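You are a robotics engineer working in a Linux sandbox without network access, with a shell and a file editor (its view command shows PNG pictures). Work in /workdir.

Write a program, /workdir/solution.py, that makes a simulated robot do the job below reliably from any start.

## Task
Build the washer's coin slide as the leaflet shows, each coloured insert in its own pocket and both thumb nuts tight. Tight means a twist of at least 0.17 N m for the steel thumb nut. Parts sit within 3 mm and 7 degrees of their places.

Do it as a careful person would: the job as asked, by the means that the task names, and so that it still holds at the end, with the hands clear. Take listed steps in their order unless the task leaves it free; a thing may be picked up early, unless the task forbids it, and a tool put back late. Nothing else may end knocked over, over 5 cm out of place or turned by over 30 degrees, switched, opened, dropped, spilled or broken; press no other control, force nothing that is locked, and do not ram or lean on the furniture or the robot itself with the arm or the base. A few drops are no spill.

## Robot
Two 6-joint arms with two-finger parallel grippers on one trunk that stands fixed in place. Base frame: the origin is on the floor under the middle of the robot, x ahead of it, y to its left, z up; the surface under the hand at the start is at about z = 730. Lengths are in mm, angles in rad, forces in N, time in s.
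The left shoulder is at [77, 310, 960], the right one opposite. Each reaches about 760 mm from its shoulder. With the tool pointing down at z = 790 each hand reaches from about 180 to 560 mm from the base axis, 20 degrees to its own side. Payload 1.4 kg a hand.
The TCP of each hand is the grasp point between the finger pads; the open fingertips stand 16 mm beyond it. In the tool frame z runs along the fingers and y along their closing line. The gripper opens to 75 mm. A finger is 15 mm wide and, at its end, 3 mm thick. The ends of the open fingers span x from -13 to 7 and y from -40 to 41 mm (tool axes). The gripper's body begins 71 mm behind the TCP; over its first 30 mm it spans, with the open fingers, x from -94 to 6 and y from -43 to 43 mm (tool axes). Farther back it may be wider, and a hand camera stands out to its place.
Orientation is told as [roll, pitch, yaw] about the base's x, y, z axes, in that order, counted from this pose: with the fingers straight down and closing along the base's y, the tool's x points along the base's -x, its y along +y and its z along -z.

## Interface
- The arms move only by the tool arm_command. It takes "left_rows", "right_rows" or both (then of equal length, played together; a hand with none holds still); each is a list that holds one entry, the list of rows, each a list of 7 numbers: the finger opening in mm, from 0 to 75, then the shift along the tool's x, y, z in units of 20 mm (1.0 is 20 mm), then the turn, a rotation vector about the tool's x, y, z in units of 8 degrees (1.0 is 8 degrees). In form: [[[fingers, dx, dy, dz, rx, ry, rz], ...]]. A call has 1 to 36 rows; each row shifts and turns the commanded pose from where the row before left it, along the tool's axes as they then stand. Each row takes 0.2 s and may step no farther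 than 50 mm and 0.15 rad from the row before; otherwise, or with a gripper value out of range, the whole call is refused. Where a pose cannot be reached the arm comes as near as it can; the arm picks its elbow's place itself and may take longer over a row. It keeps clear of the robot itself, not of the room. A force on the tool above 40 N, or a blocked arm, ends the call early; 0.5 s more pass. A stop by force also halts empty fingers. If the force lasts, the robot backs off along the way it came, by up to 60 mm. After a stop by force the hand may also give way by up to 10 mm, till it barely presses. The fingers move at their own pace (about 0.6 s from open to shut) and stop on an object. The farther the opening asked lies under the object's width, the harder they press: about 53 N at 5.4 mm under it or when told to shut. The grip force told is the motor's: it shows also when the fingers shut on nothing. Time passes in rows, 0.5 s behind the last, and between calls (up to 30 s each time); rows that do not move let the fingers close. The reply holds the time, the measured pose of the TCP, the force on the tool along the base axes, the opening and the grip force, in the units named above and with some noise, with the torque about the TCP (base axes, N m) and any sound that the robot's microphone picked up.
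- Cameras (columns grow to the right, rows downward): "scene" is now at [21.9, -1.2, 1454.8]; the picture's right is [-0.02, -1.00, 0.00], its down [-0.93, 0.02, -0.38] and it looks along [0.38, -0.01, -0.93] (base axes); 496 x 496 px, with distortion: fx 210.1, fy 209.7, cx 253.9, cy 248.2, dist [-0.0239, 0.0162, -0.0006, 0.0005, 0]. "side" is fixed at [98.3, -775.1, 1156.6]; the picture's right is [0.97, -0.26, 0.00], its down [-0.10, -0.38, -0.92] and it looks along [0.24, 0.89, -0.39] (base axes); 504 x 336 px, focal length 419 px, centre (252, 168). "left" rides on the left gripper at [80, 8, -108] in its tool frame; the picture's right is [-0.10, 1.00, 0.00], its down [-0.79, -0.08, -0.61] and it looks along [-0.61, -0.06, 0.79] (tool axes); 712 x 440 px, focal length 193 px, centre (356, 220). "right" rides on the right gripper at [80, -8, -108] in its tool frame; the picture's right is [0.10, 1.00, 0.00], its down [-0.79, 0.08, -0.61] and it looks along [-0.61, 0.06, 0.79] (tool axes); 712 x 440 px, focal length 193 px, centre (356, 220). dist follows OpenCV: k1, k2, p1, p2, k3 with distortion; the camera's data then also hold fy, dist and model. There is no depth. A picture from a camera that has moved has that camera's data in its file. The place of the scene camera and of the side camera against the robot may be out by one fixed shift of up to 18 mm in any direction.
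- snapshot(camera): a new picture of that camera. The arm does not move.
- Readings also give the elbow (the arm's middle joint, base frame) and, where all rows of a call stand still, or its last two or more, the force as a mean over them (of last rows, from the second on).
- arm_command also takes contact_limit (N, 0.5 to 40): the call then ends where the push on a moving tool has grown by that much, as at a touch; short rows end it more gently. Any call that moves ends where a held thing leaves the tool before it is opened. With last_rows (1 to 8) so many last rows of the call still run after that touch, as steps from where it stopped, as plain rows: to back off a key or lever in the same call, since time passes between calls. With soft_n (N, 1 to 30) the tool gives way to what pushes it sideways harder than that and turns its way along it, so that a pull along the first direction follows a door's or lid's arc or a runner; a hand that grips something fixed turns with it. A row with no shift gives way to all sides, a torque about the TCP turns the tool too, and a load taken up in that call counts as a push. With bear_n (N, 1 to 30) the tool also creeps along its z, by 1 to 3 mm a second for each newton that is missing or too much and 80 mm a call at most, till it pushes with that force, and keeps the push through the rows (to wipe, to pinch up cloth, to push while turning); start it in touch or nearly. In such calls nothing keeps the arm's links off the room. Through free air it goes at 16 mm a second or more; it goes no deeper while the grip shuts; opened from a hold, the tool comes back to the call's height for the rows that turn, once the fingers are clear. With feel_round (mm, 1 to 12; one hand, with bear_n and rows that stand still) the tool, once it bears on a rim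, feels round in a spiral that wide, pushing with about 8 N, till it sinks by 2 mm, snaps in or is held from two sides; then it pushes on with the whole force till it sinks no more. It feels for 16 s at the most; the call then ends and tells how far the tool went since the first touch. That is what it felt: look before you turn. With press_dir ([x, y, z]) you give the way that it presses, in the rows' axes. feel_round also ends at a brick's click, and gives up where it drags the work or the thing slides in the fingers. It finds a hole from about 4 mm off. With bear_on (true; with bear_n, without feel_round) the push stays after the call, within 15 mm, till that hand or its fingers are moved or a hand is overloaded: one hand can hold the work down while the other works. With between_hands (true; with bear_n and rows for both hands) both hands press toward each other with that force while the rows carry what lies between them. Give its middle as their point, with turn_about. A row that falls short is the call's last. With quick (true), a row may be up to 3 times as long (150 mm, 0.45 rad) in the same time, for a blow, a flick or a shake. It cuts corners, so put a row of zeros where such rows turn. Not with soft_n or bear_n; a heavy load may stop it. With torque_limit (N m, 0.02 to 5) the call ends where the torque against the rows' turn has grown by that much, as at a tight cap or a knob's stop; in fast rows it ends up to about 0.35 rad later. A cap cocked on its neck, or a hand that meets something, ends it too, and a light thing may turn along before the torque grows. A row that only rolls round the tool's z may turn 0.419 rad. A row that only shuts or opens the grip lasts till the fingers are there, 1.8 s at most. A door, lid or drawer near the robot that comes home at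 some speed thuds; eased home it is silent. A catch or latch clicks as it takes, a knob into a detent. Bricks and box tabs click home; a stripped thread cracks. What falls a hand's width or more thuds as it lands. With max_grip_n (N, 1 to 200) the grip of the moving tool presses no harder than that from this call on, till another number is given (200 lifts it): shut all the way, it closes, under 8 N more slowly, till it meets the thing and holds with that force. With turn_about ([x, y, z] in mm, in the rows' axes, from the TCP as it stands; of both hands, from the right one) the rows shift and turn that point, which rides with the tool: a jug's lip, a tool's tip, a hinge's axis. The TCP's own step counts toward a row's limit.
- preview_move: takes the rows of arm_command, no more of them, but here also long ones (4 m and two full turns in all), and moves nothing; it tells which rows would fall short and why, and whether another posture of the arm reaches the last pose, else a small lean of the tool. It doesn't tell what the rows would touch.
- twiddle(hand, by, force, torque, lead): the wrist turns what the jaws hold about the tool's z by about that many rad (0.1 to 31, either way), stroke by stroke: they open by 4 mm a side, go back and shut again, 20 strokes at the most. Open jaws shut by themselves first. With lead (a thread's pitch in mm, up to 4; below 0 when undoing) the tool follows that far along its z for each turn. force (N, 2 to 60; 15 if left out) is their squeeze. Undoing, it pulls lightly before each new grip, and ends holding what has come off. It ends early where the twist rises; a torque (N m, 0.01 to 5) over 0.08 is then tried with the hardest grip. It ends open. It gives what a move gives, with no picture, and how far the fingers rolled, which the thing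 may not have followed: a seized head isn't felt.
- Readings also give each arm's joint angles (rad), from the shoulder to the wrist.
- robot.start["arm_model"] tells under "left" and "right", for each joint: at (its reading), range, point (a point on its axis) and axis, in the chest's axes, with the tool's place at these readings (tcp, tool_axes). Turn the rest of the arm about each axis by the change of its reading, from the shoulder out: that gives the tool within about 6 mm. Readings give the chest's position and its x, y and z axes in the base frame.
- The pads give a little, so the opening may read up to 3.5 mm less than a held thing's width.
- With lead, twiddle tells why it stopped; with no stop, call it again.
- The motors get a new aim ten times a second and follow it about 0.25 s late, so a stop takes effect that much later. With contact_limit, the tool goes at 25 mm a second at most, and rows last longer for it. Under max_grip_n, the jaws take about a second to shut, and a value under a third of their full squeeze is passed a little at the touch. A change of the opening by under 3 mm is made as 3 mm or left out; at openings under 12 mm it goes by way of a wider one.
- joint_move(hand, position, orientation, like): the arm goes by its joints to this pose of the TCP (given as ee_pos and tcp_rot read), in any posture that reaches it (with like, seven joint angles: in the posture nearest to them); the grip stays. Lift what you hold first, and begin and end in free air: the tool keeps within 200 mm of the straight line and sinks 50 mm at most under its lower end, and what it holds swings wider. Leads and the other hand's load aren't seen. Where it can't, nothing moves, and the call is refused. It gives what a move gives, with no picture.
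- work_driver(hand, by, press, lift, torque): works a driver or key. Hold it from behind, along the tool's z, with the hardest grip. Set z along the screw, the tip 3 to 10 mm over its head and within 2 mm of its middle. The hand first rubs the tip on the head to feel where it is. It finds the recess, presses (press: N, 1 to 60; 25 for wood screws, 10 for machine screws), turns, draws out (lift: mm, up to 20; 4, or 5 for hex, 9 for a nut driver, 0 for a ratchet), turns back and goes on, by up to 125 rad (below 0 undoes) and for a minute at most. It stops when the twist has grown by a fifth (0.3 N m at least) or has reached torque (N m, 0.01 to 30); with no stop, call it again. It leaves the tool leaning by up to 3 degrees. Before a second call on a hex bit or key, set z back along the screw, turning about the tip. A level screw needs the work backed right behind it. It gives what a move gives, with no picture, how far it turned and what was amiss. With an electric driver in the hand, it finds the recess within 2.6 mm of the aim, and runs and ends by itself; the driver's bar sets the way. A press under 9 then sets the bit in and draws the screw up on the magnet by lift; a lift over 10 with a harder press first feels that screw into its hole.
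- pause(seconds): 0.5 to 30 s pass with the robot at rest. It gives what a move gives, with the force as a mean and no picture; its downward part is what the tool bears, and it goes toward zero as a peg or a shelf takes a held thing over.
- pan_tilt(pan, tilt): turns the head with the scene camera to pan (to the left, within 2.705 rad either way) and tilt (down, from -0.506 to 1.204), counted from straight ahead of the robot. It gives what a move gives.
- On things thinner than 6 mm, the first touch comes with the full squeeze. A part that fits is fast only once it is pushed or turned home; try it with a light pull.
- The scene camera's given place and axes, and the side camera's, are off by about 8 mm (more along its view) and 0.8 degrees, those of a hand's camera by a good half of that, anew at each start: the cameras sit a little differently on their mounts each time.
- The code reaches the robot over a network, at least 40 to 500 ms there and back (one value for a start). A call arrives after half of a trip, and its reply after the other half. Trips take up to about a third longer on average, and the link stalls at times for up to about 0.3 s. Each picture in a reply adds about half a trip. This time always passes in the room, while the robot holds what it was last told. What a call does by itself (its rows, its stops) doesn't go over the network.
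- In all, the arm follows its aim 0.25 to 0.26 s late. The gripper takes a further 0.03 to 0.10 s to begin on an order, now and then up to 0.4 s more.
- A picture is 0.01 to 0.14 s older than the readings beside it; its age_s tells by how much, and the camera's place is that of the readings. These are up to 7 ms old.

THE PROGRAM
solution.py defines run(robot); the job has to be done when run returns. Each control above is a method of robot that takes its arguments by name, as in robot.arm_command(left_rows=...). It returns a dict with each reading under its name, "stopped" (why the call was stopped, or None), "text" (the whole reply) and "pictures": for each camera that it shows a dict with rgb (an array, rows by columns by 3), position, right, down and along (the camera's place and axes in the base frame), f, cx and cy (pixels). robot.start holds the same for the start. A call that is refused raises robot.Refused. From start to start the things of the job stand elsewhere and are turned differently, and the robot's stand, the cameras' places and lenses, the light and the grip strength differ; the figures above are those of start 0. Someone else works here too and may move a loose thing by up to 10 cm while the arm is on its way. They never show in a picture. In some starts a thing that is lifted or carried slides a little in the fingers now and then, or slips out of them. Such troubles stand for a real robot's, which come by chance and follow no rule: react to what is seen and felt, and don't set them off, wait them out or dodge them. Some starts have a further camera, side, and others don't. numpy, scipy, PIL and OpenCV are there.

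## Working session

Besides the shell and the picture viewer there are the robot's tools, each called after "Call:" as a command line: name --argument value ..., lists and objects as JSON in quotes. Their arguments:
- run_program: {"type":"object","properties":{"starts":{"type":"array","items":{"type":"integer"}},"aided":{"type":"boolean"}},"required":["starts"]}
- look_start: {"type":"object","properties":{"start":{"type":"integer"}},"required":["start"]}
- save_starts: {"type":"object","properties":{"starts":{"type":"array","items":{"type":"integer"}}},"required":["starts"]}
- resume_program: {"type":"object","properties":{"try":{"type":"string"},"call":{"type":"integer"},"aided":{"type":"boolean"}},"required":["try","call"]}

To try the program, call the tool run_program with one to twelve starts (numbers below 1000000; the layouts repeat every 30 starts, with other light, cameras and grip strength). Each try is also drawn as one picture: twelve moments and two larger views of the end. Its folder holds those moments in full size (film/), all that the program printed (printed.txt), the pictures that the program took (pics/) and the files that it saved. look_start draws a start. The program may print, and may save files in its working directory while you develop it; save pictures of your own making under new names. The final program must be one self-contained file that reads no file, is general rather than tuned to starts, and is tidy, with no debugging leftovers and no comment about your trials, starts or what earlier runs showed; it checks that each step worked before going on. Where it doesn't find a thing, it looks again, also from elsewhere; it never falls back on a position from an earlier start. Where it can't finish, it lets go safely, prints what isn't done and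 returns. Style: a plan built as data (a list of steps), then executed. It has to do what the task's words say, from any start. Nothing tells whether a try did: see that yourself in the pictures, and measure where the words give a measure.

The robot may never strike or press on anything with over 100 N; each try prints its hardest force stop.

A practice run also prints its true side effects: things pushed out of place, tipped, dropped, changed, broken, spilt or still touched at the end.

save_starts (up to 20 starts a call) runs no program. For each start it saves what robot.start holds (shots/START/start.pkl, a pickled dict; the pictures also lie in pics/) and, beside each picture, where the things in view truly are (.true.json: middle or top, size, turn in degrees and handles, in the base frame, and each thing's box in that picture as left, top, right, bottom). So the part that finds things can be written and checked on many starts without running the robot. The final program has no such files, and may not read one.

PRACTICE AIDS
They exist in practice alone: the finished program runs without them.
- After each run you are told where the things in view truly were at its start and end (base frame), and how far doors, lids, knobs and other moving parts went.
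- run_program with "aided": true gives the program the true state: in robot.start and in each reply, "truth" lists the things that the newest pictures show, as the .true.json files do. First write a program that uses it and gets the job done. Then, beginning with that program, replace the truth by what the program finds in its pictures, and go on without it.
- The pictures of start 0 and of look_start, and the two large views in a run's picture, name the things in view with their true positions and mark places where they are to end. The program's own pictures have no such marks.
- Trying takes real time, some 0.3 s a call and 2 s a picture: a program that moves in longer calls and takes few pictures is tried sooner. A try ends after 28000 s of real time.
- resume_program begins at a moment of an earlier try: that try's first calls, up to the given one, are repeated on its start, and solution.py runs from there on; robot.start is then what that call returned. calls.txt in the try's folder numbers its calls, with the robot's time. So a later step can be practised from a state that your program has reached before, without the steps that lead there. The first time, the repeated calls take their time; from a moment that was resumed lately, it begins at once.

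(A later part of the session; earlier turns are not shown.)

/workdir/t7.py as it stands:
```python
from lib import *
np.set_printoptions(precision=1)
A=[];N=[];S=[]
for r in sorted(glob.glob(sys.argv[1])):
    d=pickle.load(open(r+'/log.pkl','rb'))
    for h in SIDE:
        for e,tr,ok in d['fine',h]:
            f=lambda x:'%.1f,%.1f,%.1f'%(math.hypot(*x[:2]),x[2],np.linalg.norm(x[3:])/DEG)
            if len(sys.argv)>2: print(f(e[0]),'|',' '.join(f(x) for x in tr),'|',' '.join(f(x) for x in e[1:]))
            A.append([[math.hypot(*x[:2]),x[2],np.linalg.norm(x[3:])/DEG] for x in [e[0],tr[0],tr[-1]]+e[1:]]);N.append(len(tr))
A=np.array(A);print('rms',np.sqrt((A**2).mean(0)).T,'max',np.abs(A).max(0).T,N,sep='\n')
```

Call:
run_program --starts '[7,8,9,10]'

```text
start 7: the program ran to its end; ended at 199 s after 101 calls; force stops 0; side effects: none; picture: runs/013_start7/film.png
truly, at the start (base frame, mm): coin carrier middle [309.0, 18.0, 765.0], turned -93.0 degrees; guide roller middle [339.0, 367.0, 739.0], turned 171.0 degrees; guide roller middle [604.0, 247.0, 739.0], turned -88.0 degrees; guide roller middle [528.0, 212.0, 749.0], turned -116.0 degrees; guide roller middle [503.0, 324.0, 749.0], turned -158.0 degrees; return spring middle [475.0, 257.0, 748.0], turned -75.0 degrees; return spring middle [534.0, 254.0, 748.0], turned -16.0 degrees; ratchet bar middle [200.0, -233.0, 736.0], turned -77.0 degrees; yellow coin insert middle [550.0, -223.0, 753.0], turned 74.0 degrees; black blank insert middle [476.0, -309.0, 753.0], turned -59.0 degrees; blue coin insert middle [531.0, -259.0, 753.0], turned -174.0 degrees; green coin insert middle [295.0, -185.0, 753.0], turned -76.0 degrees; black blank insert middle [553.0, -292.0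, 753.0], turned -177.0 degrees; yellow coin insert middle [309.0, -301.0, 753.0], turned 165.0 degrees; chute cover middle [298.0, 257.0, 761.0], turned -19.0 degrees; price plate middle [328.0, -243.0, 761.0], turned -93.0 degrees
truly, at the end (base frame, mm): coin carrier middle [309.0, 18.0, 765.0], turned -93.0 degrees; guide roller middle [339.0, 367.0, 739.0], turned 171.0 degrees; guide roller middle [604.0, 247.0, 739.0], turned -88.0 degrees; guide roller middle [528.0, 212.0, 749.0], turned -116.0 degrees; guide roller middle [503.0, 324.0, 749.0], turned -158.0 degrees; return spring middle [475.0, 257.0, 748.0], turned -75.0 degrees; return spring middle [534.0, 254.0, 748.0], turned -16.0 degrees; ratchet bar middle [200.0, -233.0, 736.0], turned -77.0 degrees; yellow coin insert middle [550.0, -223.0, 753.0], turned 74.0 degrees; black blank insert middle [476.0, -309.0, 753.0], turned -59.0 degrees; blue coin insert middle [531.0, -259.0, 753.0], turned -174.0 degrees; green coin insert middle [295.0, -185.0, 753.0], turned -76.0 degrees; black blank insert middle [553.0, -292.0, 753.0], turned -177.0 degrees; yellow coin insert middle [309.0, -301.0, 753.0], turned 165.0 degrees; chute cover middle [298.0, 257.0, 761.0], turned -19.0 degrees; price plate middle [328.0, -243.0, 761.0], turned -93.0 degrees
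agree 0.54 cpu 7

start 8: the program ran to its end; ended at 225 s after 112 calls; force stops 0; side effects: none; picture: runs/013_start8/film.png
truly, at the start (base frame, mm): coin carrier middle [404.0, 91.0, 765.0], turned -90.0 degrees; guide roller middle [629.0, 373.0, 749.0], turned 107.0 degrees; guide roller middle [316.0, 255.0, 739.0], turned 140.0 degrees; guide roller middle [607.0, 301.0, 749.0], turned -27.0 degrees; guide roller middle [617.0, 454.0, 739.0], turned 3.0 degrees; return spring middle [486.0, 342.0, 748.0], turned -92.0 degrees; return spring middle [655.0, 185.0, 748.0], turned -172.0 degrees; ratchet bar middle [398.0, -246.0, 747.0], turned 118.0 degrees; yellow coin insert middle [353.0, 23.0, 753.0], turned -73.0 degrees; black blank insert middle [459.0, 5.0, 753.0], turned -137.0 degrees; blue coin insert middle [575.0, -120.0, 753.0], turned 50.0 degrees; green coin insert middle [557.0, -225.0, 753.0], turned 176.0 degrees; black blank insert middle [352.0, -209.0, 753.0], turned 82.0 degrees; yellow coin insert middle [608.0, -214.0, 753.0], turned -172.0 degrees; chute cover middle [353.0, 368.0, 759.0], turned -90.0 degrees; price plate middle [438.0, -169.0, 761.0], turned -90.0 degrees
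truly, at the end (base frame, mm): coin carrier middle [404.0, 91.0, 765.0], turned -90.0 degrees; guide roller middle [629.0, 373.0, 749.0], turned 107.0 degrees; guide roller middle [316.0, 255.0, 739.0], turned 140.0 degrees; guide roller middle [607.0, 301.0, 749.0], turned -27.0 degrees; guide roller middle [617.0, 454.0, 739.0], turned 3.0 degrees; return spring middle [486.0, 342.0, 748.0], turned -92.0 degrees; return spring middle [655.0, 185.0, 748.0], turned -172.0 degrees; ratchet bar middle [398.0, -246.0, 747.0], turned 118.0 degrees; yellow coin insert middle [353.0, 23.0, 753.0], turned -73.0 degrees; black blank insert middle [459.0, 5.0, 753.0], turned -137.0 degrees; blue coin insert middle [575.0, -120.0, 753.0], turned 50.0 degrees; green coin insert middle [557.0, -225.0, 753.0], turned 176.0 degrees; black blank insert middle [352.0, -209.0, 753.0], turned 82.0 degrees; yellow coin insert middle [608.0, -214.0, 753.0], turned -172.0 degrees; chute cover middle [353.0, 368.0, 759.0], turned -90.0 degrees; price plate middle [438.0, -169.0, 761.0], turned -90.0 degrees
agree 0.55 cpu 7

start 9: the program ran to its end; ended at 233 s after 111 calls; force stops 0; side effects: none; picture: runs/013_start9/film.png
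truly, at the start (base frame, mm): coin carrier middle [264.0, -45.0, 765.0], turned -88.0 degrees; guide roller middle [507.0, 154.0, 749.0], turned 19.0 degrees; guide roller middle [406.0, 131.0, 749.0], turned 59.0 degrees; guide roller middle [547.0, 193.0, 739.0], turned -97.0 degrees; guide roller middle [212.0, 105.0, 749.0], turned 82.0 degrees; return spring middle [501.0, 268.0, 748.0], turned 44.0 degrees; return spring middle [324.0, 112.0, 748.0], turned -70.0 degrees; ratchet bar middle [211.0, -113.0, 750.0], turned -93.0 degrees; yellow coin insert middle [204.0, -357.0, 753.0], turned -179.0 degrees; black blank insert middle [203.0, 33.0, 753.0], turned -90.0 degrees; blue coin insert middle [179.0, -221.0, 743.0], turned 69.0 degrees; green coin insert middle [291.0, -201.0, 753.0], turned -3.0 degrees; black blank insert middle [503.0, -262.0, 753.0], turned 67.0 degrees; yellow coin insert middle [453.0, -342.0, 753.0], turned -31.0 degrees; chute cover middle [263.0, 250.0, 758.0], turned 3.0 degrees; price plate middle [305.0, -303.0, 761.0], turned -88.0 degrees
truly, at the end (base frame, mm): coin carrier middle [264.0, -45.0, 765.0], turned -88.0 degrees; guide roller middle [507.0, 154.0, 749.0], turned 19.0 degrees; guide roller middle [406.0, 131.0, 749.0], turned 59.0 degrees; guide roller middle [547.0, 193.0, 739.0], turned -97.0 degrees; guide roller middle [212.0, 105.0, 749.0], turned 82.0 degrees; return spring middle [501.0, 268.0, 748.0], turned 44.0 degrees; return spring middle [324.0, 112.0, 748.0], turned -70.0 degrees; ratchet bar middle [211.0, -113.0, 750.0], turned -93.0 degrees; yellow coin insert middle [204.0, -357.0, 753.0], turned -179.0 degrees; black blank insert middle [203.0, 33.0, 753.0], turned -90.0 degrees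; blue coin insert middle [179.0, -221.0, 743.0], turned 69.0 degrees; green coin insert middle [291.0, -201.0, 753.0], turned -3.0 degrees; black blank insert middle [503.0, -262.0, 753.0], turned 67.0 degrees; yellow coin insert middle [453.0, -342.0, 753.0], turned -31.0 degrees; chute cover middle [263.0, 250.0, 758.0], turned 3.0 degrees; price plate middle [305.0, -303.0, 761.0], turned -88.0 degrees
agree 0.5 cpu 7

start 10: the program ran to its end; ended at 206 s after 105 calls; force stops 0; side effects: none; picture: runs/013_start10/film.png
truly, at the start (base frame, mm): coin carrier middle [384.0, 70.0, 765.0], turned -91.0 degrees; guide roller middle [448.0, 141.0, 749.0], turned 145.0 degrees; guide roller middle [543.0, 329.0, 749.0], turned -114.0 degrees; guide roller middle [631.0, 229.0, 749.0], turned -79.0 degrees; guide roller middle [645.0, 143.0, 749.0], turned -71.0 degrees; return spring middle [464.0, 383.0, 748.0], turned 1.0 degrees; return spring middle [621.0, 444.0, 738.0], turned -23.0 degrees; ratchet bar middle [341.0, -89.0, 750.0], turned 129.0 degrees; yellow coin insert middle [584.0, -232.0, 753.0], turned -132.0 degrees; black blank insert middle [321.0, 50.0, 753.0], turned 31.0 degrees; blue coin insert middle [449.0, -286.0, 734.0], turned 21.0 degrees; green coin insert middle [638.0, -153.0, 753.0], turned 106.0 degrees; black blank insert middle [464.0, -140.0, 753.0], turned -158.0 degrees; yellow coin insert middle [328.0, -278.0, 734.0], turned -24.0 degrees; chute cover middle [392.0, 291.0, 761.0], turned -91.0 degrees; price plate middle [414.0, -191.0, 761.0], turned -91.0 degrees
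truly, at the end (base frame, mm): coin carrier middle [384.0, 70.0, 765.0], turned -91.0 degrees; guide roller middle [448.0, 141.0, 749.0], turned 145.0 degrees; guide roller middle [543.0, 329.0, 749.0], turned -114.0 degrees; guide roller middle [631.0, 229.0, 749.0], turned -79.0 degrees; guide roller middle [645.0, 143.0, 749.0], turned -71.0 degrees; return spring middle [464.0, 383.0, 748.0], turned 1.0 degrees; return spring middle [621.0, 444.0, 738.0], turned -23.0 degrees; ratchet bar middle [341.0, -89.0, 750.0], turned 129.0 degrees; yellow coin insert middle [584.0, -232.0, 753.0], turned -132.0 degrees; black blank insert middle [321.0, 50.0, 753.0], turned 31.0 degrees; blue coin insert middle [449.0, -286.0, 734.0], turned 21.0 degrees; green coin insert middle [638.0, -153.0, 753.0], turned 106.0 degrees; black blank insert middle [464.0, -140.0, 753.0], turned -158.0 degrees; yellow coin insert middle [328.0, -278.0, 734.0], turned -24.0 degrees; chute cover middle [392.0, 291.0, 761.0], turned -91.0 degrees; price plate middle [414.0, -191.0, 761.0], turned -91.0 degrees
agree 0.46 cpu 7
```

```bash
cd /workdir && python t7.py 'runs/013*' v
```

```text
0.8,-0.5,1.6 | 2.3,-0.9,0.5 2.9,-0.2,0.7 1.8,-0.5,0.5 0.2,-0.6,0.3 | 1.1,0.3,0.5 0.9,-0.9,1.4 0.4,2.9,1.1 0.3,-1.9,0.4
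2.4,-2.1,1.9 | 0.4,-0.3,0.4 | 1.1,3.0,0.9 1.4,-3.7,0.7 1.3,2.6,1.4 1.7,-2.9,0.4
2.5,-0.8,1.7 | 2.8,-0.8,0.6 0.2,-0.3,0.2 | 1.9,0.8,1.0 2.0,1.2,1.6 0.2,0.8,0.7 2.3,-3.0,0.7
4.3,-2.4,2.1 | 1.4,0.6,0.6 0.8,0.8,0.4 1.6,0.4,0.3 1.1,0.8,0.4 1.0,0.9,0.3 0.7,0.2,0.3 0.7,0.5,0.1 | 1.9,-3.6,0.6 1.0,-0.9,0.9 0.3,2.4,0.7 1.7,-0.5,0.4
4.9,1.8,1.6 | 2.0,0.6,0.5 2.4,0.8,0.4 0.4,0.2,0.5 | 0.2,4.8,0.6 0.9,-4.4,0.4 1.6,0.3,0.9 3.6,-6.0,1.0
2.7,0.2,1.8 | 4.1,3.4,0.4 2.0,-2.2,1.4 1.2,2.2,0.7 0.7,0.2,0.5 0.7,0.8,0.9 0.4,-4.7,0.9 0.4,-3.4,0.6 | 2.0,4.1,0.7 1.2,-1.6,0.8 0.7,-1.0,0.5 4.6,-8.5,1.2
2.4,1.2,1.6 | 2.5,2.8,0.4 2.2,0.1,0.6 1.2,-0.1,0.5 0.7,-0.1,0.2 | 1.0,-0.9,0.3 0.6,3.0,1.3 3.3,0.3,1.5 1.1,-0.5,0.3
6.7,-4.0,2.2 | 2.4,0.1,0.6 0.7,0.5,0.3 | 0.6,-3.4,0.3 1.6,0.7,1.3 0.8,-0.3,0.6 0.6,-1.2,0.1
4.4,-0.2,1.6 | 1.7,-0.0,0.3 0.8,0.1,0.4 0.8,0.1,0.5 0.8,0.1,0.3 | 1.4,-0.0,0.9 0.2,0.1,1.3 0.7,0.1,1.1 0.7,0.7,0.3
5.4,2.2,1.4 | 1.9,-0.3,0.7 0.2,0.1,0.8 | 1.7,-0.9,0.8 0.8,-2.0,0.5 0.1,2.0,0.3 1.0,-3.4,0.1
6.8,4.7,2.5 | 1.9,3.6,0.4 1.4,-4.5,0.7 0.8,2.6,0.6 1.2,2.6,0.6 0.8,2.3,0.3 0.6,2.0,0.3 1.4,-4.8,0.6 | 0.8,-0.6,0.6 2.7,1.8,1.7 0.8,2.1,1.0 0.8,-5.6,0.6
6.6,-5.0,2.1 | 0.3,-1.8,0.5 | 2.9,-4.0,0.5 1.1,-1.3,1.0 0.3,4.5,0.9 2.2,0.7,0.3
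3.6,-0.5,1.2 | 1.5,2.4,0.3 3.1,0.0,0.8 1.5,-1.5,0.6 1.2,-1.3,0.5 0.4,1.3,0.8 | 0.5,-1.3,1.0 1.0,-1.6,0.9 1.6,-1.7,0.8 1.1,-3.5,0.2
2.8,-0.0,1.4 | 0.8,2.6,0.2 2.1,-1.3,0.4 1.0,1.3,0.2 0.4,-0.1,0.2 | 0.7,1.4,0.7 0.4,-0.9,0.9 2.0,-2.9,0.4 2.0,-1.8,0.4
3.1,-1.8,1.4 | 2.4,-0.8,0.5 1.5,-0.9,0.5 1.4,-0.8,0.4 1.7,-0.9,0.4 1.2,-1.2,0.4 1.2,-0.4,0.4 0.3,-1.2,1.0 | 0.8,2.0,1.0 0.4,1.1,1.2 0.9,0.1,1.0 1.6,-2.1,0.6
5.3,-0.9,1.5 | 2.3,3.3,0.4 4.3,2.3,1.1 0.6,0.7,0.5 | 0.2,-2.8,0.6 0.2,-1.2,1.0 0.3,4.9,1.1 2.8,-6.5,0.6
4.5,1.2,2.2 | 4.1,-7.3,1.2 1.2,1.3,0.6 0.4,-4.7,0.6 1.5,0.7,0.6 0.5,1.0,0.3 | 0.4,-6.0,0.1 1.1,5.5,1.4 3.4,5.8,1.7 1.0,-2.1,0.3
4.7,-5.4,1.4 | 1.1,4.1,0.4 1.3,-3.0,0.5 1.1,-3.0,0.5 1.5,0.4,0.9 1.0,0.3,0.6 0.9,0.3,0.7 1.1,0.2,0.8 | 1.1,0.9,0.5 2.4,0.3,1.1 0.7,-0.1,0.5 1.3,0.5,0.2
5.6,-1.7,2.0 | 3.1,0.5,0.8 2.6,1.1,0.8 0.6,0.7,0.5 0.4,0.9,0.4 | 0.9,0.1,0.4 1.4,-0.3,1.4 0.7,-0.2,0.8 1.5,-1.8,0.3
2.2,0.7,1.4 | 1.9,3.2,0.2 1.6,-1.3,0.3 1.8,-0.7,0.4 1.6,-0.7,0.4 0.9,-0.9,0.3 0.9,2.3,0.6 1.1,-2.0,0.6 | 0.9,-3.2,0.9 0.9,0.1,1.0 0.3,0.2,1.0 2.9,-0.3,0.4
1.2,-1.1,1.2 | 1.8,2.5,0.4 1.5,-1.0,0.6 0.9,-0.7,0.8 0.7,-0.8,0.7 0.5,-0.6,0.6 | 0.7,-0.5,0.8 0.1,1.7,1.3 2.3,-4.0,0.8 5.9,-3.1,1.3
3.4,-2.0,1.7 | 3.4,1.0,0.6 2.1,1.6,1.1 1.5,1.8,0.7 0.5,-3.2,0.9 0.5,-2.6,0.7 0.4,-1.0,0.4 | 1.5,0.2,0.3 0.4,-2.0,0.8 0.4,1.8,0.6 4.4,-0.0,0.6
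7.1,-0.3,1.9 | 2.0,-0.1,0.6 0.8,0.4,0.3 1.0,0.3,0.5 0.8,0.4,0.7 0.3,0.2,0.6 | 1.2,0.6,0.3 0.7,-5.3,0.9 0.1,1.1,0.8 2.3,1.0,0.5
1.0,-1.1,1.7 | 1.4,0.9,0.3 1.2,1.4,0.9 0.5,-0.8,0.6 | 1.2,-1.2,0.8 0.1,0.1,1.2 3.4,-0.1,1.5 1.0,0.2,0.2
rms
[[4.3 2.3 0.6 1.3 1.2 1.5 2.4]
 [2.3 2.5 1.5 2.6 2.3 2.4 3.3]
 [1.7 0.5 0.5 0.7 1.1 1.  0.6]]
max
[[7.1 4.1 1.4 2.9 2.7 3.4 5.9]
 [5.4 7.3 4.8 6.  5.5 5.8 8.5]
 [2.5 1.2 1.  1.  1.7 1.7 1.3]]
[4, 1, 2, 7, 3, 7, 4, 2, 4, 2, 7, 1, 5, 4, 7, 3, 5, 7, 4, 7, 5, 6, 5, 3]
```

```bash
cd /workdir && ls && wc -l src/*.py && cat src/a_geom.py src/b_shape.py src/c_models.py
```

```text
__pycache__
ba0.pkl
ba1.py
ba2.py
exp_joint.py
exp_joint2.py
exp_survey.py
f1.py
finger.pkl
g0.pkl
g1.pkl
g2.pkl
g3.pkl
gauge.py
geo.py
h1.py
h2.py
hpar.pkl
kfit.pkl
kfit.py
kfit2.py
kfit3.py
kin.py
lib.py
match0.pkl
mk.sh
mont.py
o2.py
ortho.py
p1.py
p2.pkl
p2.py
p3.py
p4.py
p5.py
p6.py
pics
plot.py
reach1.py
rect_leaf.py
runs
shots
solution.py
src
start0
t1.py
t10.py
t11.py
t12.py
t13.py
t14.py
t2.py
t3.py
t4.py
t5.py
t6.py
t7.py
t8.py
t9.py
tstat.py
v
views0.pkl
vtools.py
zoom.py
  138 src/a_geom.py
  132 src/b_shape.py
  162 src/c_models.py
  273 src/d_vision.py
  255 src/e_arm.py
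   55 src/f_views.py
   28 src/x1.py
   22 src/x_dev.py
 1065 total
import copy
import math
from functools import lru_cache
from itertools import product

import numpy as np
import cv2
from scipy.spatial.transform import Rotation

# ---------------------------------------------------------------- poses

DEG = math.pi / 180
UP = np.array([0.0, 0.0, 1.0])
TOOL_DOWN = np.diag([-1.0, 1.0, -1.0])


def rot(vector):
    return cv2.Rodrigues(np.asarray(vector, float))[0]


def rotvec(matrix):
    return Rotation.from_matrix(matrix).as_rotvec()


def rx(a):
    return rot([a, 0, 0])


def ry(a):
    return rot([0, a, 0])


def rz(a):
    return rot([0, 0, a])


def pose(position=(0, 0, 0), turn=None):
    T = np.eye(4)
    T[:3, 3] = position
    if turn is not None:
        T[:3, :3] = turn
    return T


def inv(T):
    return pose(-T[:3, :3].T @ T[:3, 3], T[:3, :3].T)


def apply(T, points):
    return np.asarray(points, float) @ T[:3, :3].T + T[:3, 3]


def nudged(T, twist, pivot):
    """T shifted by twist[:3] and turned by twist[3:] about the pivot."""
    turn = rot(twist[3:])
    return pose(turn @ (T[:3, 3] - pivot) + pivot + twist[:3], turn @ T[:3, :3])


def twist_between(T, T0, pivot):
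    """The twist about the pivot that takes T0 to T."""
    D = T @ inv(T0)
    return np.r_[apply(D, pivot) - pivot, rotvec(D[:3, :3])]


def unit(v):
    v = np.asarray(v, float)
    return v / (np.linalg.norm(v, axis=-1, keepdims=True) + 1e-12)


def wrap(a):
    return (a + math.pi) % (2 * math.pi) - math.pi


def tool_turn(yaw, tilt=0.0):
    """Fingers down, closing level; they lean by tilt toward the heading yaw."""
    return rz(yaw) @ ry(-tilt) @ TOOL_DOWN


# ---------------------------------------------------------------- kinematics

SIDE = {"left": 1.0, "right": -1.0}
JOINT_LOW = np.array([-2.583, -1.536, 0.035, -1.536, 0.035, -2.059])
JOINT_HIGH = np.array([3.019, 2.059, 3.054, 1.536, 3.107, 2.059])
UPPER_ARM, FOREARM, FOREARM_BEND = 264.0, math.hypot(245, 60), math.atan2(60, 245)
WRIST, WRIST_TO_TCP = 74.0, np.array([44.0, 0.0, 166.2])


def chain(hand, q):
    """Tool pose, and a point and the axis of each joint, at the joint angles q."""
    s = SIDE[hand]
    R = rz(-s * q[0])
    foot = np.array([60.0, 300.0 * s, 960.0])
    pitch_axis = R[:, 1]
    shoulder = foot + 20 * R[:, 0]
    elbow = shoulder + R @ ry(q[1]) @ [0, 0, UPPER_ARM]
    cuff = elbow + R @ ry(q[1] + q[2] - FOREARM_BEND) @ [0, 0, FOREARM]
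    R = R @ ry(q[1] + q[2] + q[3])
    wrist = cuff + WRIST * R[:, 2]
    swing_axis = -s * R[:, 0]
    R = R @ rx(-s * q[4]) @ ry(q[5])
    roll_axis = R[:, 1]
    R = R @ rx(s * math.pi / 2)
    points = np.array([foot, shoulder, elbow, cuff, wrist, wrist])
    axes = np.array([[0, 0, -s], pitch_axis, pitch_axis, pitch_axis, swing_axis, roll_axis])
    return pose(wrist + R @ WRIST_TO_TCP, R), points, axes


def forward(hand, q):
    return chain(hand, q)[0]


def jacobian(hand, q):
    T, points, axes = chain(hand, q)
    return np.vstack([np.cross(axes, T[:3, 3] - points).T, axes.T])


def inverse(hand, T, offsets=np.zeros(6)):
    """Joint readings for tool poses (..., 4, 4), and how far (rad) they stay inside the limits."""
    s = SIDE[hand]
    R = T[..., :3, :3]
    w = T[..., :3, 3] - R @ WRIST_TO_TCP - [60.0, 300.0 * s, 960.0]
    heading = np.arctan2(w[..., 1], w[..., 0])
    c, n = np.cos(heading)[..., None], np.sin(heading)[..., None]
    out, side, up = c * R[..., 0, :] + n * R[..., 1, :], c * R[..., 1, :] - n * R[..., 0, :], R[..., 2, :]
    pitch = np.arctan2(out[..., 2], up[..., 2]) % (2 * math.pi)
    swing = np.arccos(np.clip(-s * side[..., 2], -1, 1))
    across = np.cos(pitch)[..., None] * out - np.sin(pitch)[..., None] * up
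    roll = np.arctan2(s * across[..., 1], across[..., 0])
    a = np.hypot(w[..., 0], w[..., 1]) - 20 - WRIST * np.sin(pitch)
    b = w[..., 2] - WRIST * np.cos(pitch)
    cos_bend = (a * a + b * b - UPPER_ARM ** 2 - FOREARM ** 2) / (2 * UPPER_ARM * FOREARM)
    bend = np.arccos(np.clip(cos_bend, -1, 1))
    lift = np.arctan2(a, b) - np.arctan2(FOREARM * np.sin(bend), UPPER_ARM + FOREARM * np.cos(bend))
    elbow = bend + FOREARM_BEND
    q = np.stack([-s * heading, lift, elbow, pitch - lift - elbow, swing, roll], -1) - offsets
    room = np.minimum(q - JOINT_LOW, JOINT_HIGH - q).min(-1)
    stretch = bend - np.maximum(cos_bend - 1, 0) - 0.2 - max(offsets[2], 0)
    return q, np.minimum(room, stretch)


# ---------------------------------------------------------------- shapes and their edges

FACES = 12


def rectangle(x0, x1, y0, y1):
    return np.array([[x0, y0], [x1, y0], [x1, y1], [x0, y1]], float)


def circle(x, y, radius, count):
    a = (np.arange(count) + 0.5) * 2 * math.pi / count
    return np.c_[x + radius * np.cos(a), y + radius * np.sin(a)]


def raised(outline, z):
    return np.c_[outline, np.full(len(outline), z)]


class Shape:
    """A rigid thing made of convex solids, with points sampled along the edges that a camera sees.

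    A row of edges holds: point, tangent, length of edge per point, depth of its recess, two face normals."""

    def __init__(self, spacing):
        self.spacing = spacing
        self.solids = []
        self.edges = np.zeros((0, 14))
        self.posts = np.zeros((0, 6))

    def steps(self, length, least=1):
        count = max(least, int(length / self.spacing + 0.77))
        return (np.arange(count)[:, None] + 0.5) / count

    def line(self, a, b, normal, other):
        length = np.linalg.norm(b - a)
        t = self.steps(length)
        rest = np.r_[(b - a) / length, length / len(t), 0, normal, other]
        self.edges = np.vstack([self.edges, np.c_[a + t * (b - a), np.tile(rest, (len(t), 1))]])

    def solid(self, low, high, edges=("low", "high", "side")):
        """The convex solid between two outlines."""
        corners, count = np.vstack([low, high]), len(low)
        middle = corners.mean(0)
        cap = np.cross(low[1] - low[0], low[2] - low[1])
        normals = unit(np.vstack([np.cross(np.roll(low, -1, 0) - low, high - low), cap, cap]))
        points = np.vstack([low, low[0], high[0]])
        normals *= np.sign(((points - middle) * normals).sum(1))[:, None]
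        planes = np.c_[normals, -(normals * points).sum(1)]
        self.solids.append((planes, corners, middle, np.linalg.norm(corners - middle, axis=1).max()))
        for i, j in zip(range(count), np.roll(range(count), -1)):
            if "low" in edges:
                self.line(low[i], low[j], normals[i], normals[count])
            if "high" in edges:
                self.line(high[i], high[j], normals[i], normals[count + 1])
            if "side" in edges:
                self.line(low[j], high[j], normals[i], normals[j])
        return self

    def box(self, x0, x1, y0, y1, z0, z1, chamfer=0.0, **options):
        """A box, whose foot may be chamfered."""
        outline, c = rectangle(x0, x1, y0, y1), chamfer
        if c:
            self.solid(raised(rectangle(x0 + c, x1 - c, y0 + c, y1 - c), z0), raised(outline, z0 + c),
                       ("low", "side"))
        return self.solid(raised(outline, z0 + c), raised(outline, z1), **options)

    def rim(self, x0, x1, y0, y1, z):
        """The outline of a pocket or a label in a level face."""
        points = raised(rectangle(x0, x1, y0, y1), z)
        for a, b in zip(points, np.roll(points, -1, 0)):
            self.line(a, b, UP, UP)
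        return self

    def ring(self, x, y, radius, z, facing=1.0, outer=False, recess=0.0):
        count = len(self.steps(2 * math.pi * radius, 12))
        out, normal = raised(circle(0, 0, 1, count), 0), np.tile(facing * UP, (count, 1))
        sizes = np.tile([2 * math.pi * radius / count, recess], (count, 1))
        rows = np.c_[[x, y, z] + radius * out, np.cross(UP, out), sizes, normal, out if outer else normal]
        self.edges = np.vstack([self.edges, rows])
        return self

    def post(self, x, y, radius, z0, z1):
        """An upright cylinder."""
        outline = circle(x, y, radius, FACES)
        self.solid(raised(outline, z0), raised(outline, z1), ())
        t = self.steps(z1 - z0).ravel()
        rows = [[x, y, z0 + s * (z1 - z0), radius, side, (z1 - z0) / len(t)] for s in t for side in (-1, 1)]
        self.posts = np.vstack([self.posts, rows])
        return self.ring(x, y, radius, z0, -1, outer=True).ring(x, y, radius, z1, 1, outer=True)

    def corners(self):
        return np.vstack([solid[1] for solid in self.solids])

    def seen_from(self, eye):
        """Point, tangent and length of each bit of edge that the shape shows to the eye."""
        e, p = self.edges, self.posts
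        to_eye = unit(eye - e[:, :3])
        e = e[np.maximum((to_eye * e[:, 8:11]).sum(1), (to_eye * e[:, 11:14]).sum(1)) > 0.05]
        away = eye[:2] - p[:, :2]
        ratio = np.minimum(p[:, 3] / (np.hypot(*away.T) + 1e-9), 1)
        a = np.arctan2(away[:, 1], away[:, 0]) + p[:, 4] * np.arccos(ratio)
        flanks = np.c_[p[:, :3] + p[:, 3:4] * np.c_[np.cos(a), np.sin(a), 0 * a],
                       np.tile(UP, (len(p), 1)), p[:, 5]][ratio < 0.8]
        tested = np.vstack([e[:, :3] + e[:, 7:8] * e[:, 8:11], flanks[:, :3]])
        return np.vstack([e[:, :7], flanks])[~self.hides(tested, eye, -0.25)]

    def hides(self, points, eye, grow):
        """Which of the points lie behind or inside the shape, seen from the eye."""
        hidden = np.zeros(len(points), bool)
        rays = points - eye
        lengths = (rays * rays).sum(1) + 1e-9
        for planes, _, middle, reach in self.solids:
            offset = middle - eye
            along = rays @ offset
            share = np.clip(along / lengths, 0, 1)
            gap = offset @ offset - share * (2 * along - share * lengths)
            near = np.flatnonzero(gap < (reach + 2 * max(grow, 0)) ** 2)
            if len(near):
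                a = points[near] @ planes[:, :3].T + planes[:, 3] - grow
                b = planes[:, :3] @ eye + planes[:, 3] - grow
                t = a / np.where(a == b, 1e-9, a - b)
                enter = np.where(a > 0, np.where(b < 0, t, 2), 0).max(1)
                leave = np.where((a <= 0) & (b > 0), t, 1).min(1)
                hidden[near[enter < leave]] = True
        return hidden

    def holds(self, points, grow):
        """Which of the points (..., 3) lie inside the shape."""
        return np.any([(points @ planes[:, :3].T + planes[:, 3]).max(-1) < grow
                       for planes, _, _, _ in self.solids], 0)


# ---------------------------------------------------------------- the work place
# The work frame has its origin on the board, midway between the two studs; x points away from the robot.

BOARD_HEIGHT = 740.0
TABLE_Z, FLOOR_Z = -10.0, 20.0
BOARD = (-230.0, 110.0, -355.0, 305.0)
TABLE = (-257.0, 460.0, -620.0, 580.0)
PLINTH = (-62.0, 62.0, -139.0, 109.0)
HOUSING = (-49.0, 49.0, -126.0, 100.6)
PINS = [(38.6, 30.0), (38.6, -30.0), (-38.6, 30.0), (-38.6, -30.0)]
STUDS = [(40.0, 0.0), (-40.0, 0.0)]
PILLAR_TOP, STUD_TOP = 46.4, 63.3
HOLDER = (-121.8, -290.3)


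def fixture_shape():
    """The board with its wooden rests, and the housing on its green plinth."""
    shape = Shape(6.0).box(*BOARD, TABLE_Z, 0).rim(-225.1, -211.0, -85.2, 35.0, 0)
    shape.spacing = 3.5
    for y in (-210.2, -290.2):
        shape.box(-69.6, 49.8, y - 18.8, y + 18.8, 0, 7.8)
        for x in (-60, -10, 40):
            shape.rim(x - 4.8, x + 4.8, y - 13.8, y + 13.8, 7.8)
    shape.box(HOLDER[0] - 9.1, HOLDER[0] + 9.1, HOLDER[1] - 28.1, HOLDER[1] + 28.1, 0, 11.6)
    for x0, x1, y in ((-195, -105, 141.8), (-195, -105, 239.8), (-200, -133.2, 33.0), (-200, -133.2, -107.1)):
        shape.box(x0, x1, y - 3.8, y + 3.8, 0, 7.6)
    shape.box(*PLINTH, 0, 7.9).rim(-60.3, -51.0, -50.2, 20.1, 7.9).box(*HOUSING, 7.9, FLOOR_Z)
    shape.box(-49, 49, 92.4, 100.6, FLOOR_Z, 46.0).box(-6.2, 6.2, 21.7, 33.3, FLOOR_Z, 28.8)
    for side in (-1, 1):
        shape.box(*sorted((side * 30.4, side * 36.6)), -126.0, -51.4, FLOOR_Z, 29.0)
    shape.spacing = 2.5
    for x, y in PINS:
        shape.post(x, y, 2.9, FLOOR_Z, 45.0)
    for x, y in STUDS:
        shape.post(x, y, 6.85, FLOOR_Z, PILLAR_TOP).post(x, y, 2.9, PILLAR_TOP, STUD_TOP)
    for x, y in product((-29.1, -9.2, 9.2, 29.1), (52.0, 86.1)):
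        shape.box(x - 1.3, x + 1.3, y - 3, y + 3, FLOOR_Z, 27.0)
    for x, y in product((-44.0, -24.0), (143.0, 177.0, 228.0, 262.0)):
        shape.box(x - 1.3, x + 1.3, y - 3, y + 3, 0, 7.3)
    return shape


FIXTURE = fixture_shape()

# ---------------------------------------------------------------- the gripper

# Along a finger: z, x of its back edge, x of its front face, thickness.
FINGER = np.array([[16, -5.0, 5.9, 2.7], [12, -9.2, 5.8, 3.5], [4, -16.3, 6.0, 4.9], [-6, -23.7, 5.5, 7.0],
                   [-18, -36.0, 6.2, 10.2], [-32, -57.0, 6.2, 16.2], [-44, -77.0, 6.0, 21.7],
                   [-54, -92.0, 7.0, 24.2], [-71, -94.0, 7.0, 25.0]])
FULL_OPENING = 75.0
CAMERA_MOUNT = {"left": pose([80.92, 8.28, -107.58], rot([-0.4969, -0.5476, 1.6012])),
                "right": pose([79.86, -7.46, -107.56], rot([-0.5341, -0.4838, 1.4144]))}


def finger_section(row, side, opening):
    z, back, front, thickness = row
    return raised(rectangle(back, front, side * opening / 2, side * (opening / 2 + thickness)), z)


@lru_cache(maxsize=None)
def gripper_shape(opening):
    """What the gripper hides from its camera, with the outline of its fingers as edges."""
    shape = Shape(2.0).box(-94, 10, -48, 48, -101, -60, edges=()).box(-84, -4, -38, 38, -220, -101, edges=())
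    for side in (-1, 1):
        sections = [finger_section(row, side, opening) for row in FINGER]
        for low, high in zip(sections, sections[1:]):
            shape.solid(low, high, ())
        outline = [s[2] for s in sections[6::-1]] + [sections[0][1]]
        outline += [s[0] for s in sections[:5]] if opening > 40 else []
        for a, b in zip(outline, outline[1:]):
            shape.line(a, b, unit([1, 0, -1]), unit([1, 0, -1]))
    return shape


@lru_cache(maxsize=None)
def gripper_points(opening):
    """Points over the gripper and its camera: x, y, z and the level of the terrain that each has to clear."""
    points = []
    for z in (16, 12, 8, 3, -3, -10, -19, -30, -42, -54, -68):
        back, front, thickness = (np.interp(-z, -FINGER[:, 0], FINGER[:, k]) for k in (1, 2, 3))
        level = 0 if z > -15 else 1
        across = np.linspace(back - 1, front + 0.5, 2 + int((front - back) / (7 + 8 * level)))
        for x, y, side in product(across, (0.8, thickness), (-1, 1)):
            points.append([x, side * (opening / 2 + y), z, level])
    for x, y, z in product((-94, -69, -44, -19, 6), (-43, -15, 15, 43), (-71, -101)):
        points.append([x, y, z, 2])
    for (x, y), z in product(circle(-44, 0, 40, 8), (-130, -165, -200)):
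        points.append([x, y, z, 2])
    for x, y, z in product((70, 87, 104), (-20, 0, 20), (-100, -130)):
        points.append([x + (4 if z < -110 else 0), y, z + (x > 100) * -8, 2])
    points += [[x, 0, -120, 2] for x in (25, 48)]
    return np.array(points)


# ---------------------------------------------------------------- heights, for keeping clear of things

GROUND_CORNER, GROUND_CELLS = np.array([-720.0, -800.0]), (1200, 1600)
SIDE_MARGINS, HEIGHT_MARGINS = (1, 4, 10), np.array([0.8, 3.0, 6.0])


def cells(points):
    i = np.clip((points[..., 0] - GROUND_CORNER[0]).astype(np.int32), 0, GROUND_CELLS[0] - 1)
    return i, np.clip((points[..., 1] - GROUND_CORNER[1]).astype(np.int32), 0, GROUND_CELLS[1] - 1)


def stamp(heights, shape, T):
    """Raises a map of heights (1 mm cells) to the top of the shape."""
    for planes, corners, _, _ in shape.solids:
        corners, planes = apply(T, corners), planes @ inv(T)
        (i0, j0), (i1, j1) = cells(corners.min(0) - 1), cells(corners.max(0) + 2)
        x = (np.arange(i0, i1) + GROUND_CORNER[0] + 0.5)[:, None].astype(np.float32)
        y = (np.arange(j0, j1) + GROUND_CORNER[1] + 0.5)[None, :].astype(np.float32)
        top, bottom = np.full((i1 - i0, j1 - j0), corners[:, 2].max(), np.float32), corners[:, 2].min()
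        for a, b, c, d in planes:
            level = -(a * x + b * y + d - 0.3 * math.hypot(a, b)) / (c if abs(c) > 1e-4 else 1e-4)
            top, bottom = (top, np.maximum(bottom, level)) if c <= -1e-4 else (np.minimum(top, level), bottom)
        patch = heights[i0:i1, j0:j1]
        np.maximum(patch, np.where(top >= bottom, top, TABLE_Z), out=patch, casting="unsafe")
    return heights


def height_map(bodies, start=None):
    heights = np.full(GROUND_CELLS, TABLE_Z, np.float32) if start is None else start.copy()
    for shape, T in bodies:
        stamp(heights, shape, T)
    return heights


class Terrain:
    """A map of heights, widened by a few margins."""

    def __init__(self, heights):
        self.heights = heights
        self.levels = np.stack([cv2.dilate(heights, cv2.getStructuringElement(cv2.MORPH_ELLIPSE, (2 * m + 1,) * 2))
                                for m in SIDE_MARGINS])

    def depth(self, poses, points, wider=0):
        """How far the points, carried by each of the poses, would have to rise to be clear."""
        poses, own = poses.astype(np.float32), points[:, 3].astype(int)
        placed = points[:, :3].astype(np.float32) @ poses[..., :3, :3].swapaxes(-1, -2) + poses[..., None, :3, 3]
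        i, j = cells(placed)
        return (self.levels[np.minimum(own + wider, 2), i, j] + HEIGHT_MARGINS[own] - placed[..., 2]).max(-1)


def deck_shape():
    """The robot's own deck, mast and shoulders, in the base frame."""
    shape = Shape(50.0).box(-160, 155, -445, 445, 700, 852, edges=()).box(-160, 60, -70, 70, 700, 1400, edges=())
    for y in (-300, 300):
        shape.box(-20, 125, y - 65, y + 65, 700, 1000, edges=())
    return shape


def leaflet_shape():
    """The leaning sheet; its frame stands on the table, under the middle of its lower edge."""
    outline = rectangle(-2, 170, -212, 212)
    return Shape(50.0).solid(raised(outline, 0), raised(rectangle(148, 170, -212, 212), 268), ())


DECK, LEAFLET = deck_shape(), leaflet_shape()
```

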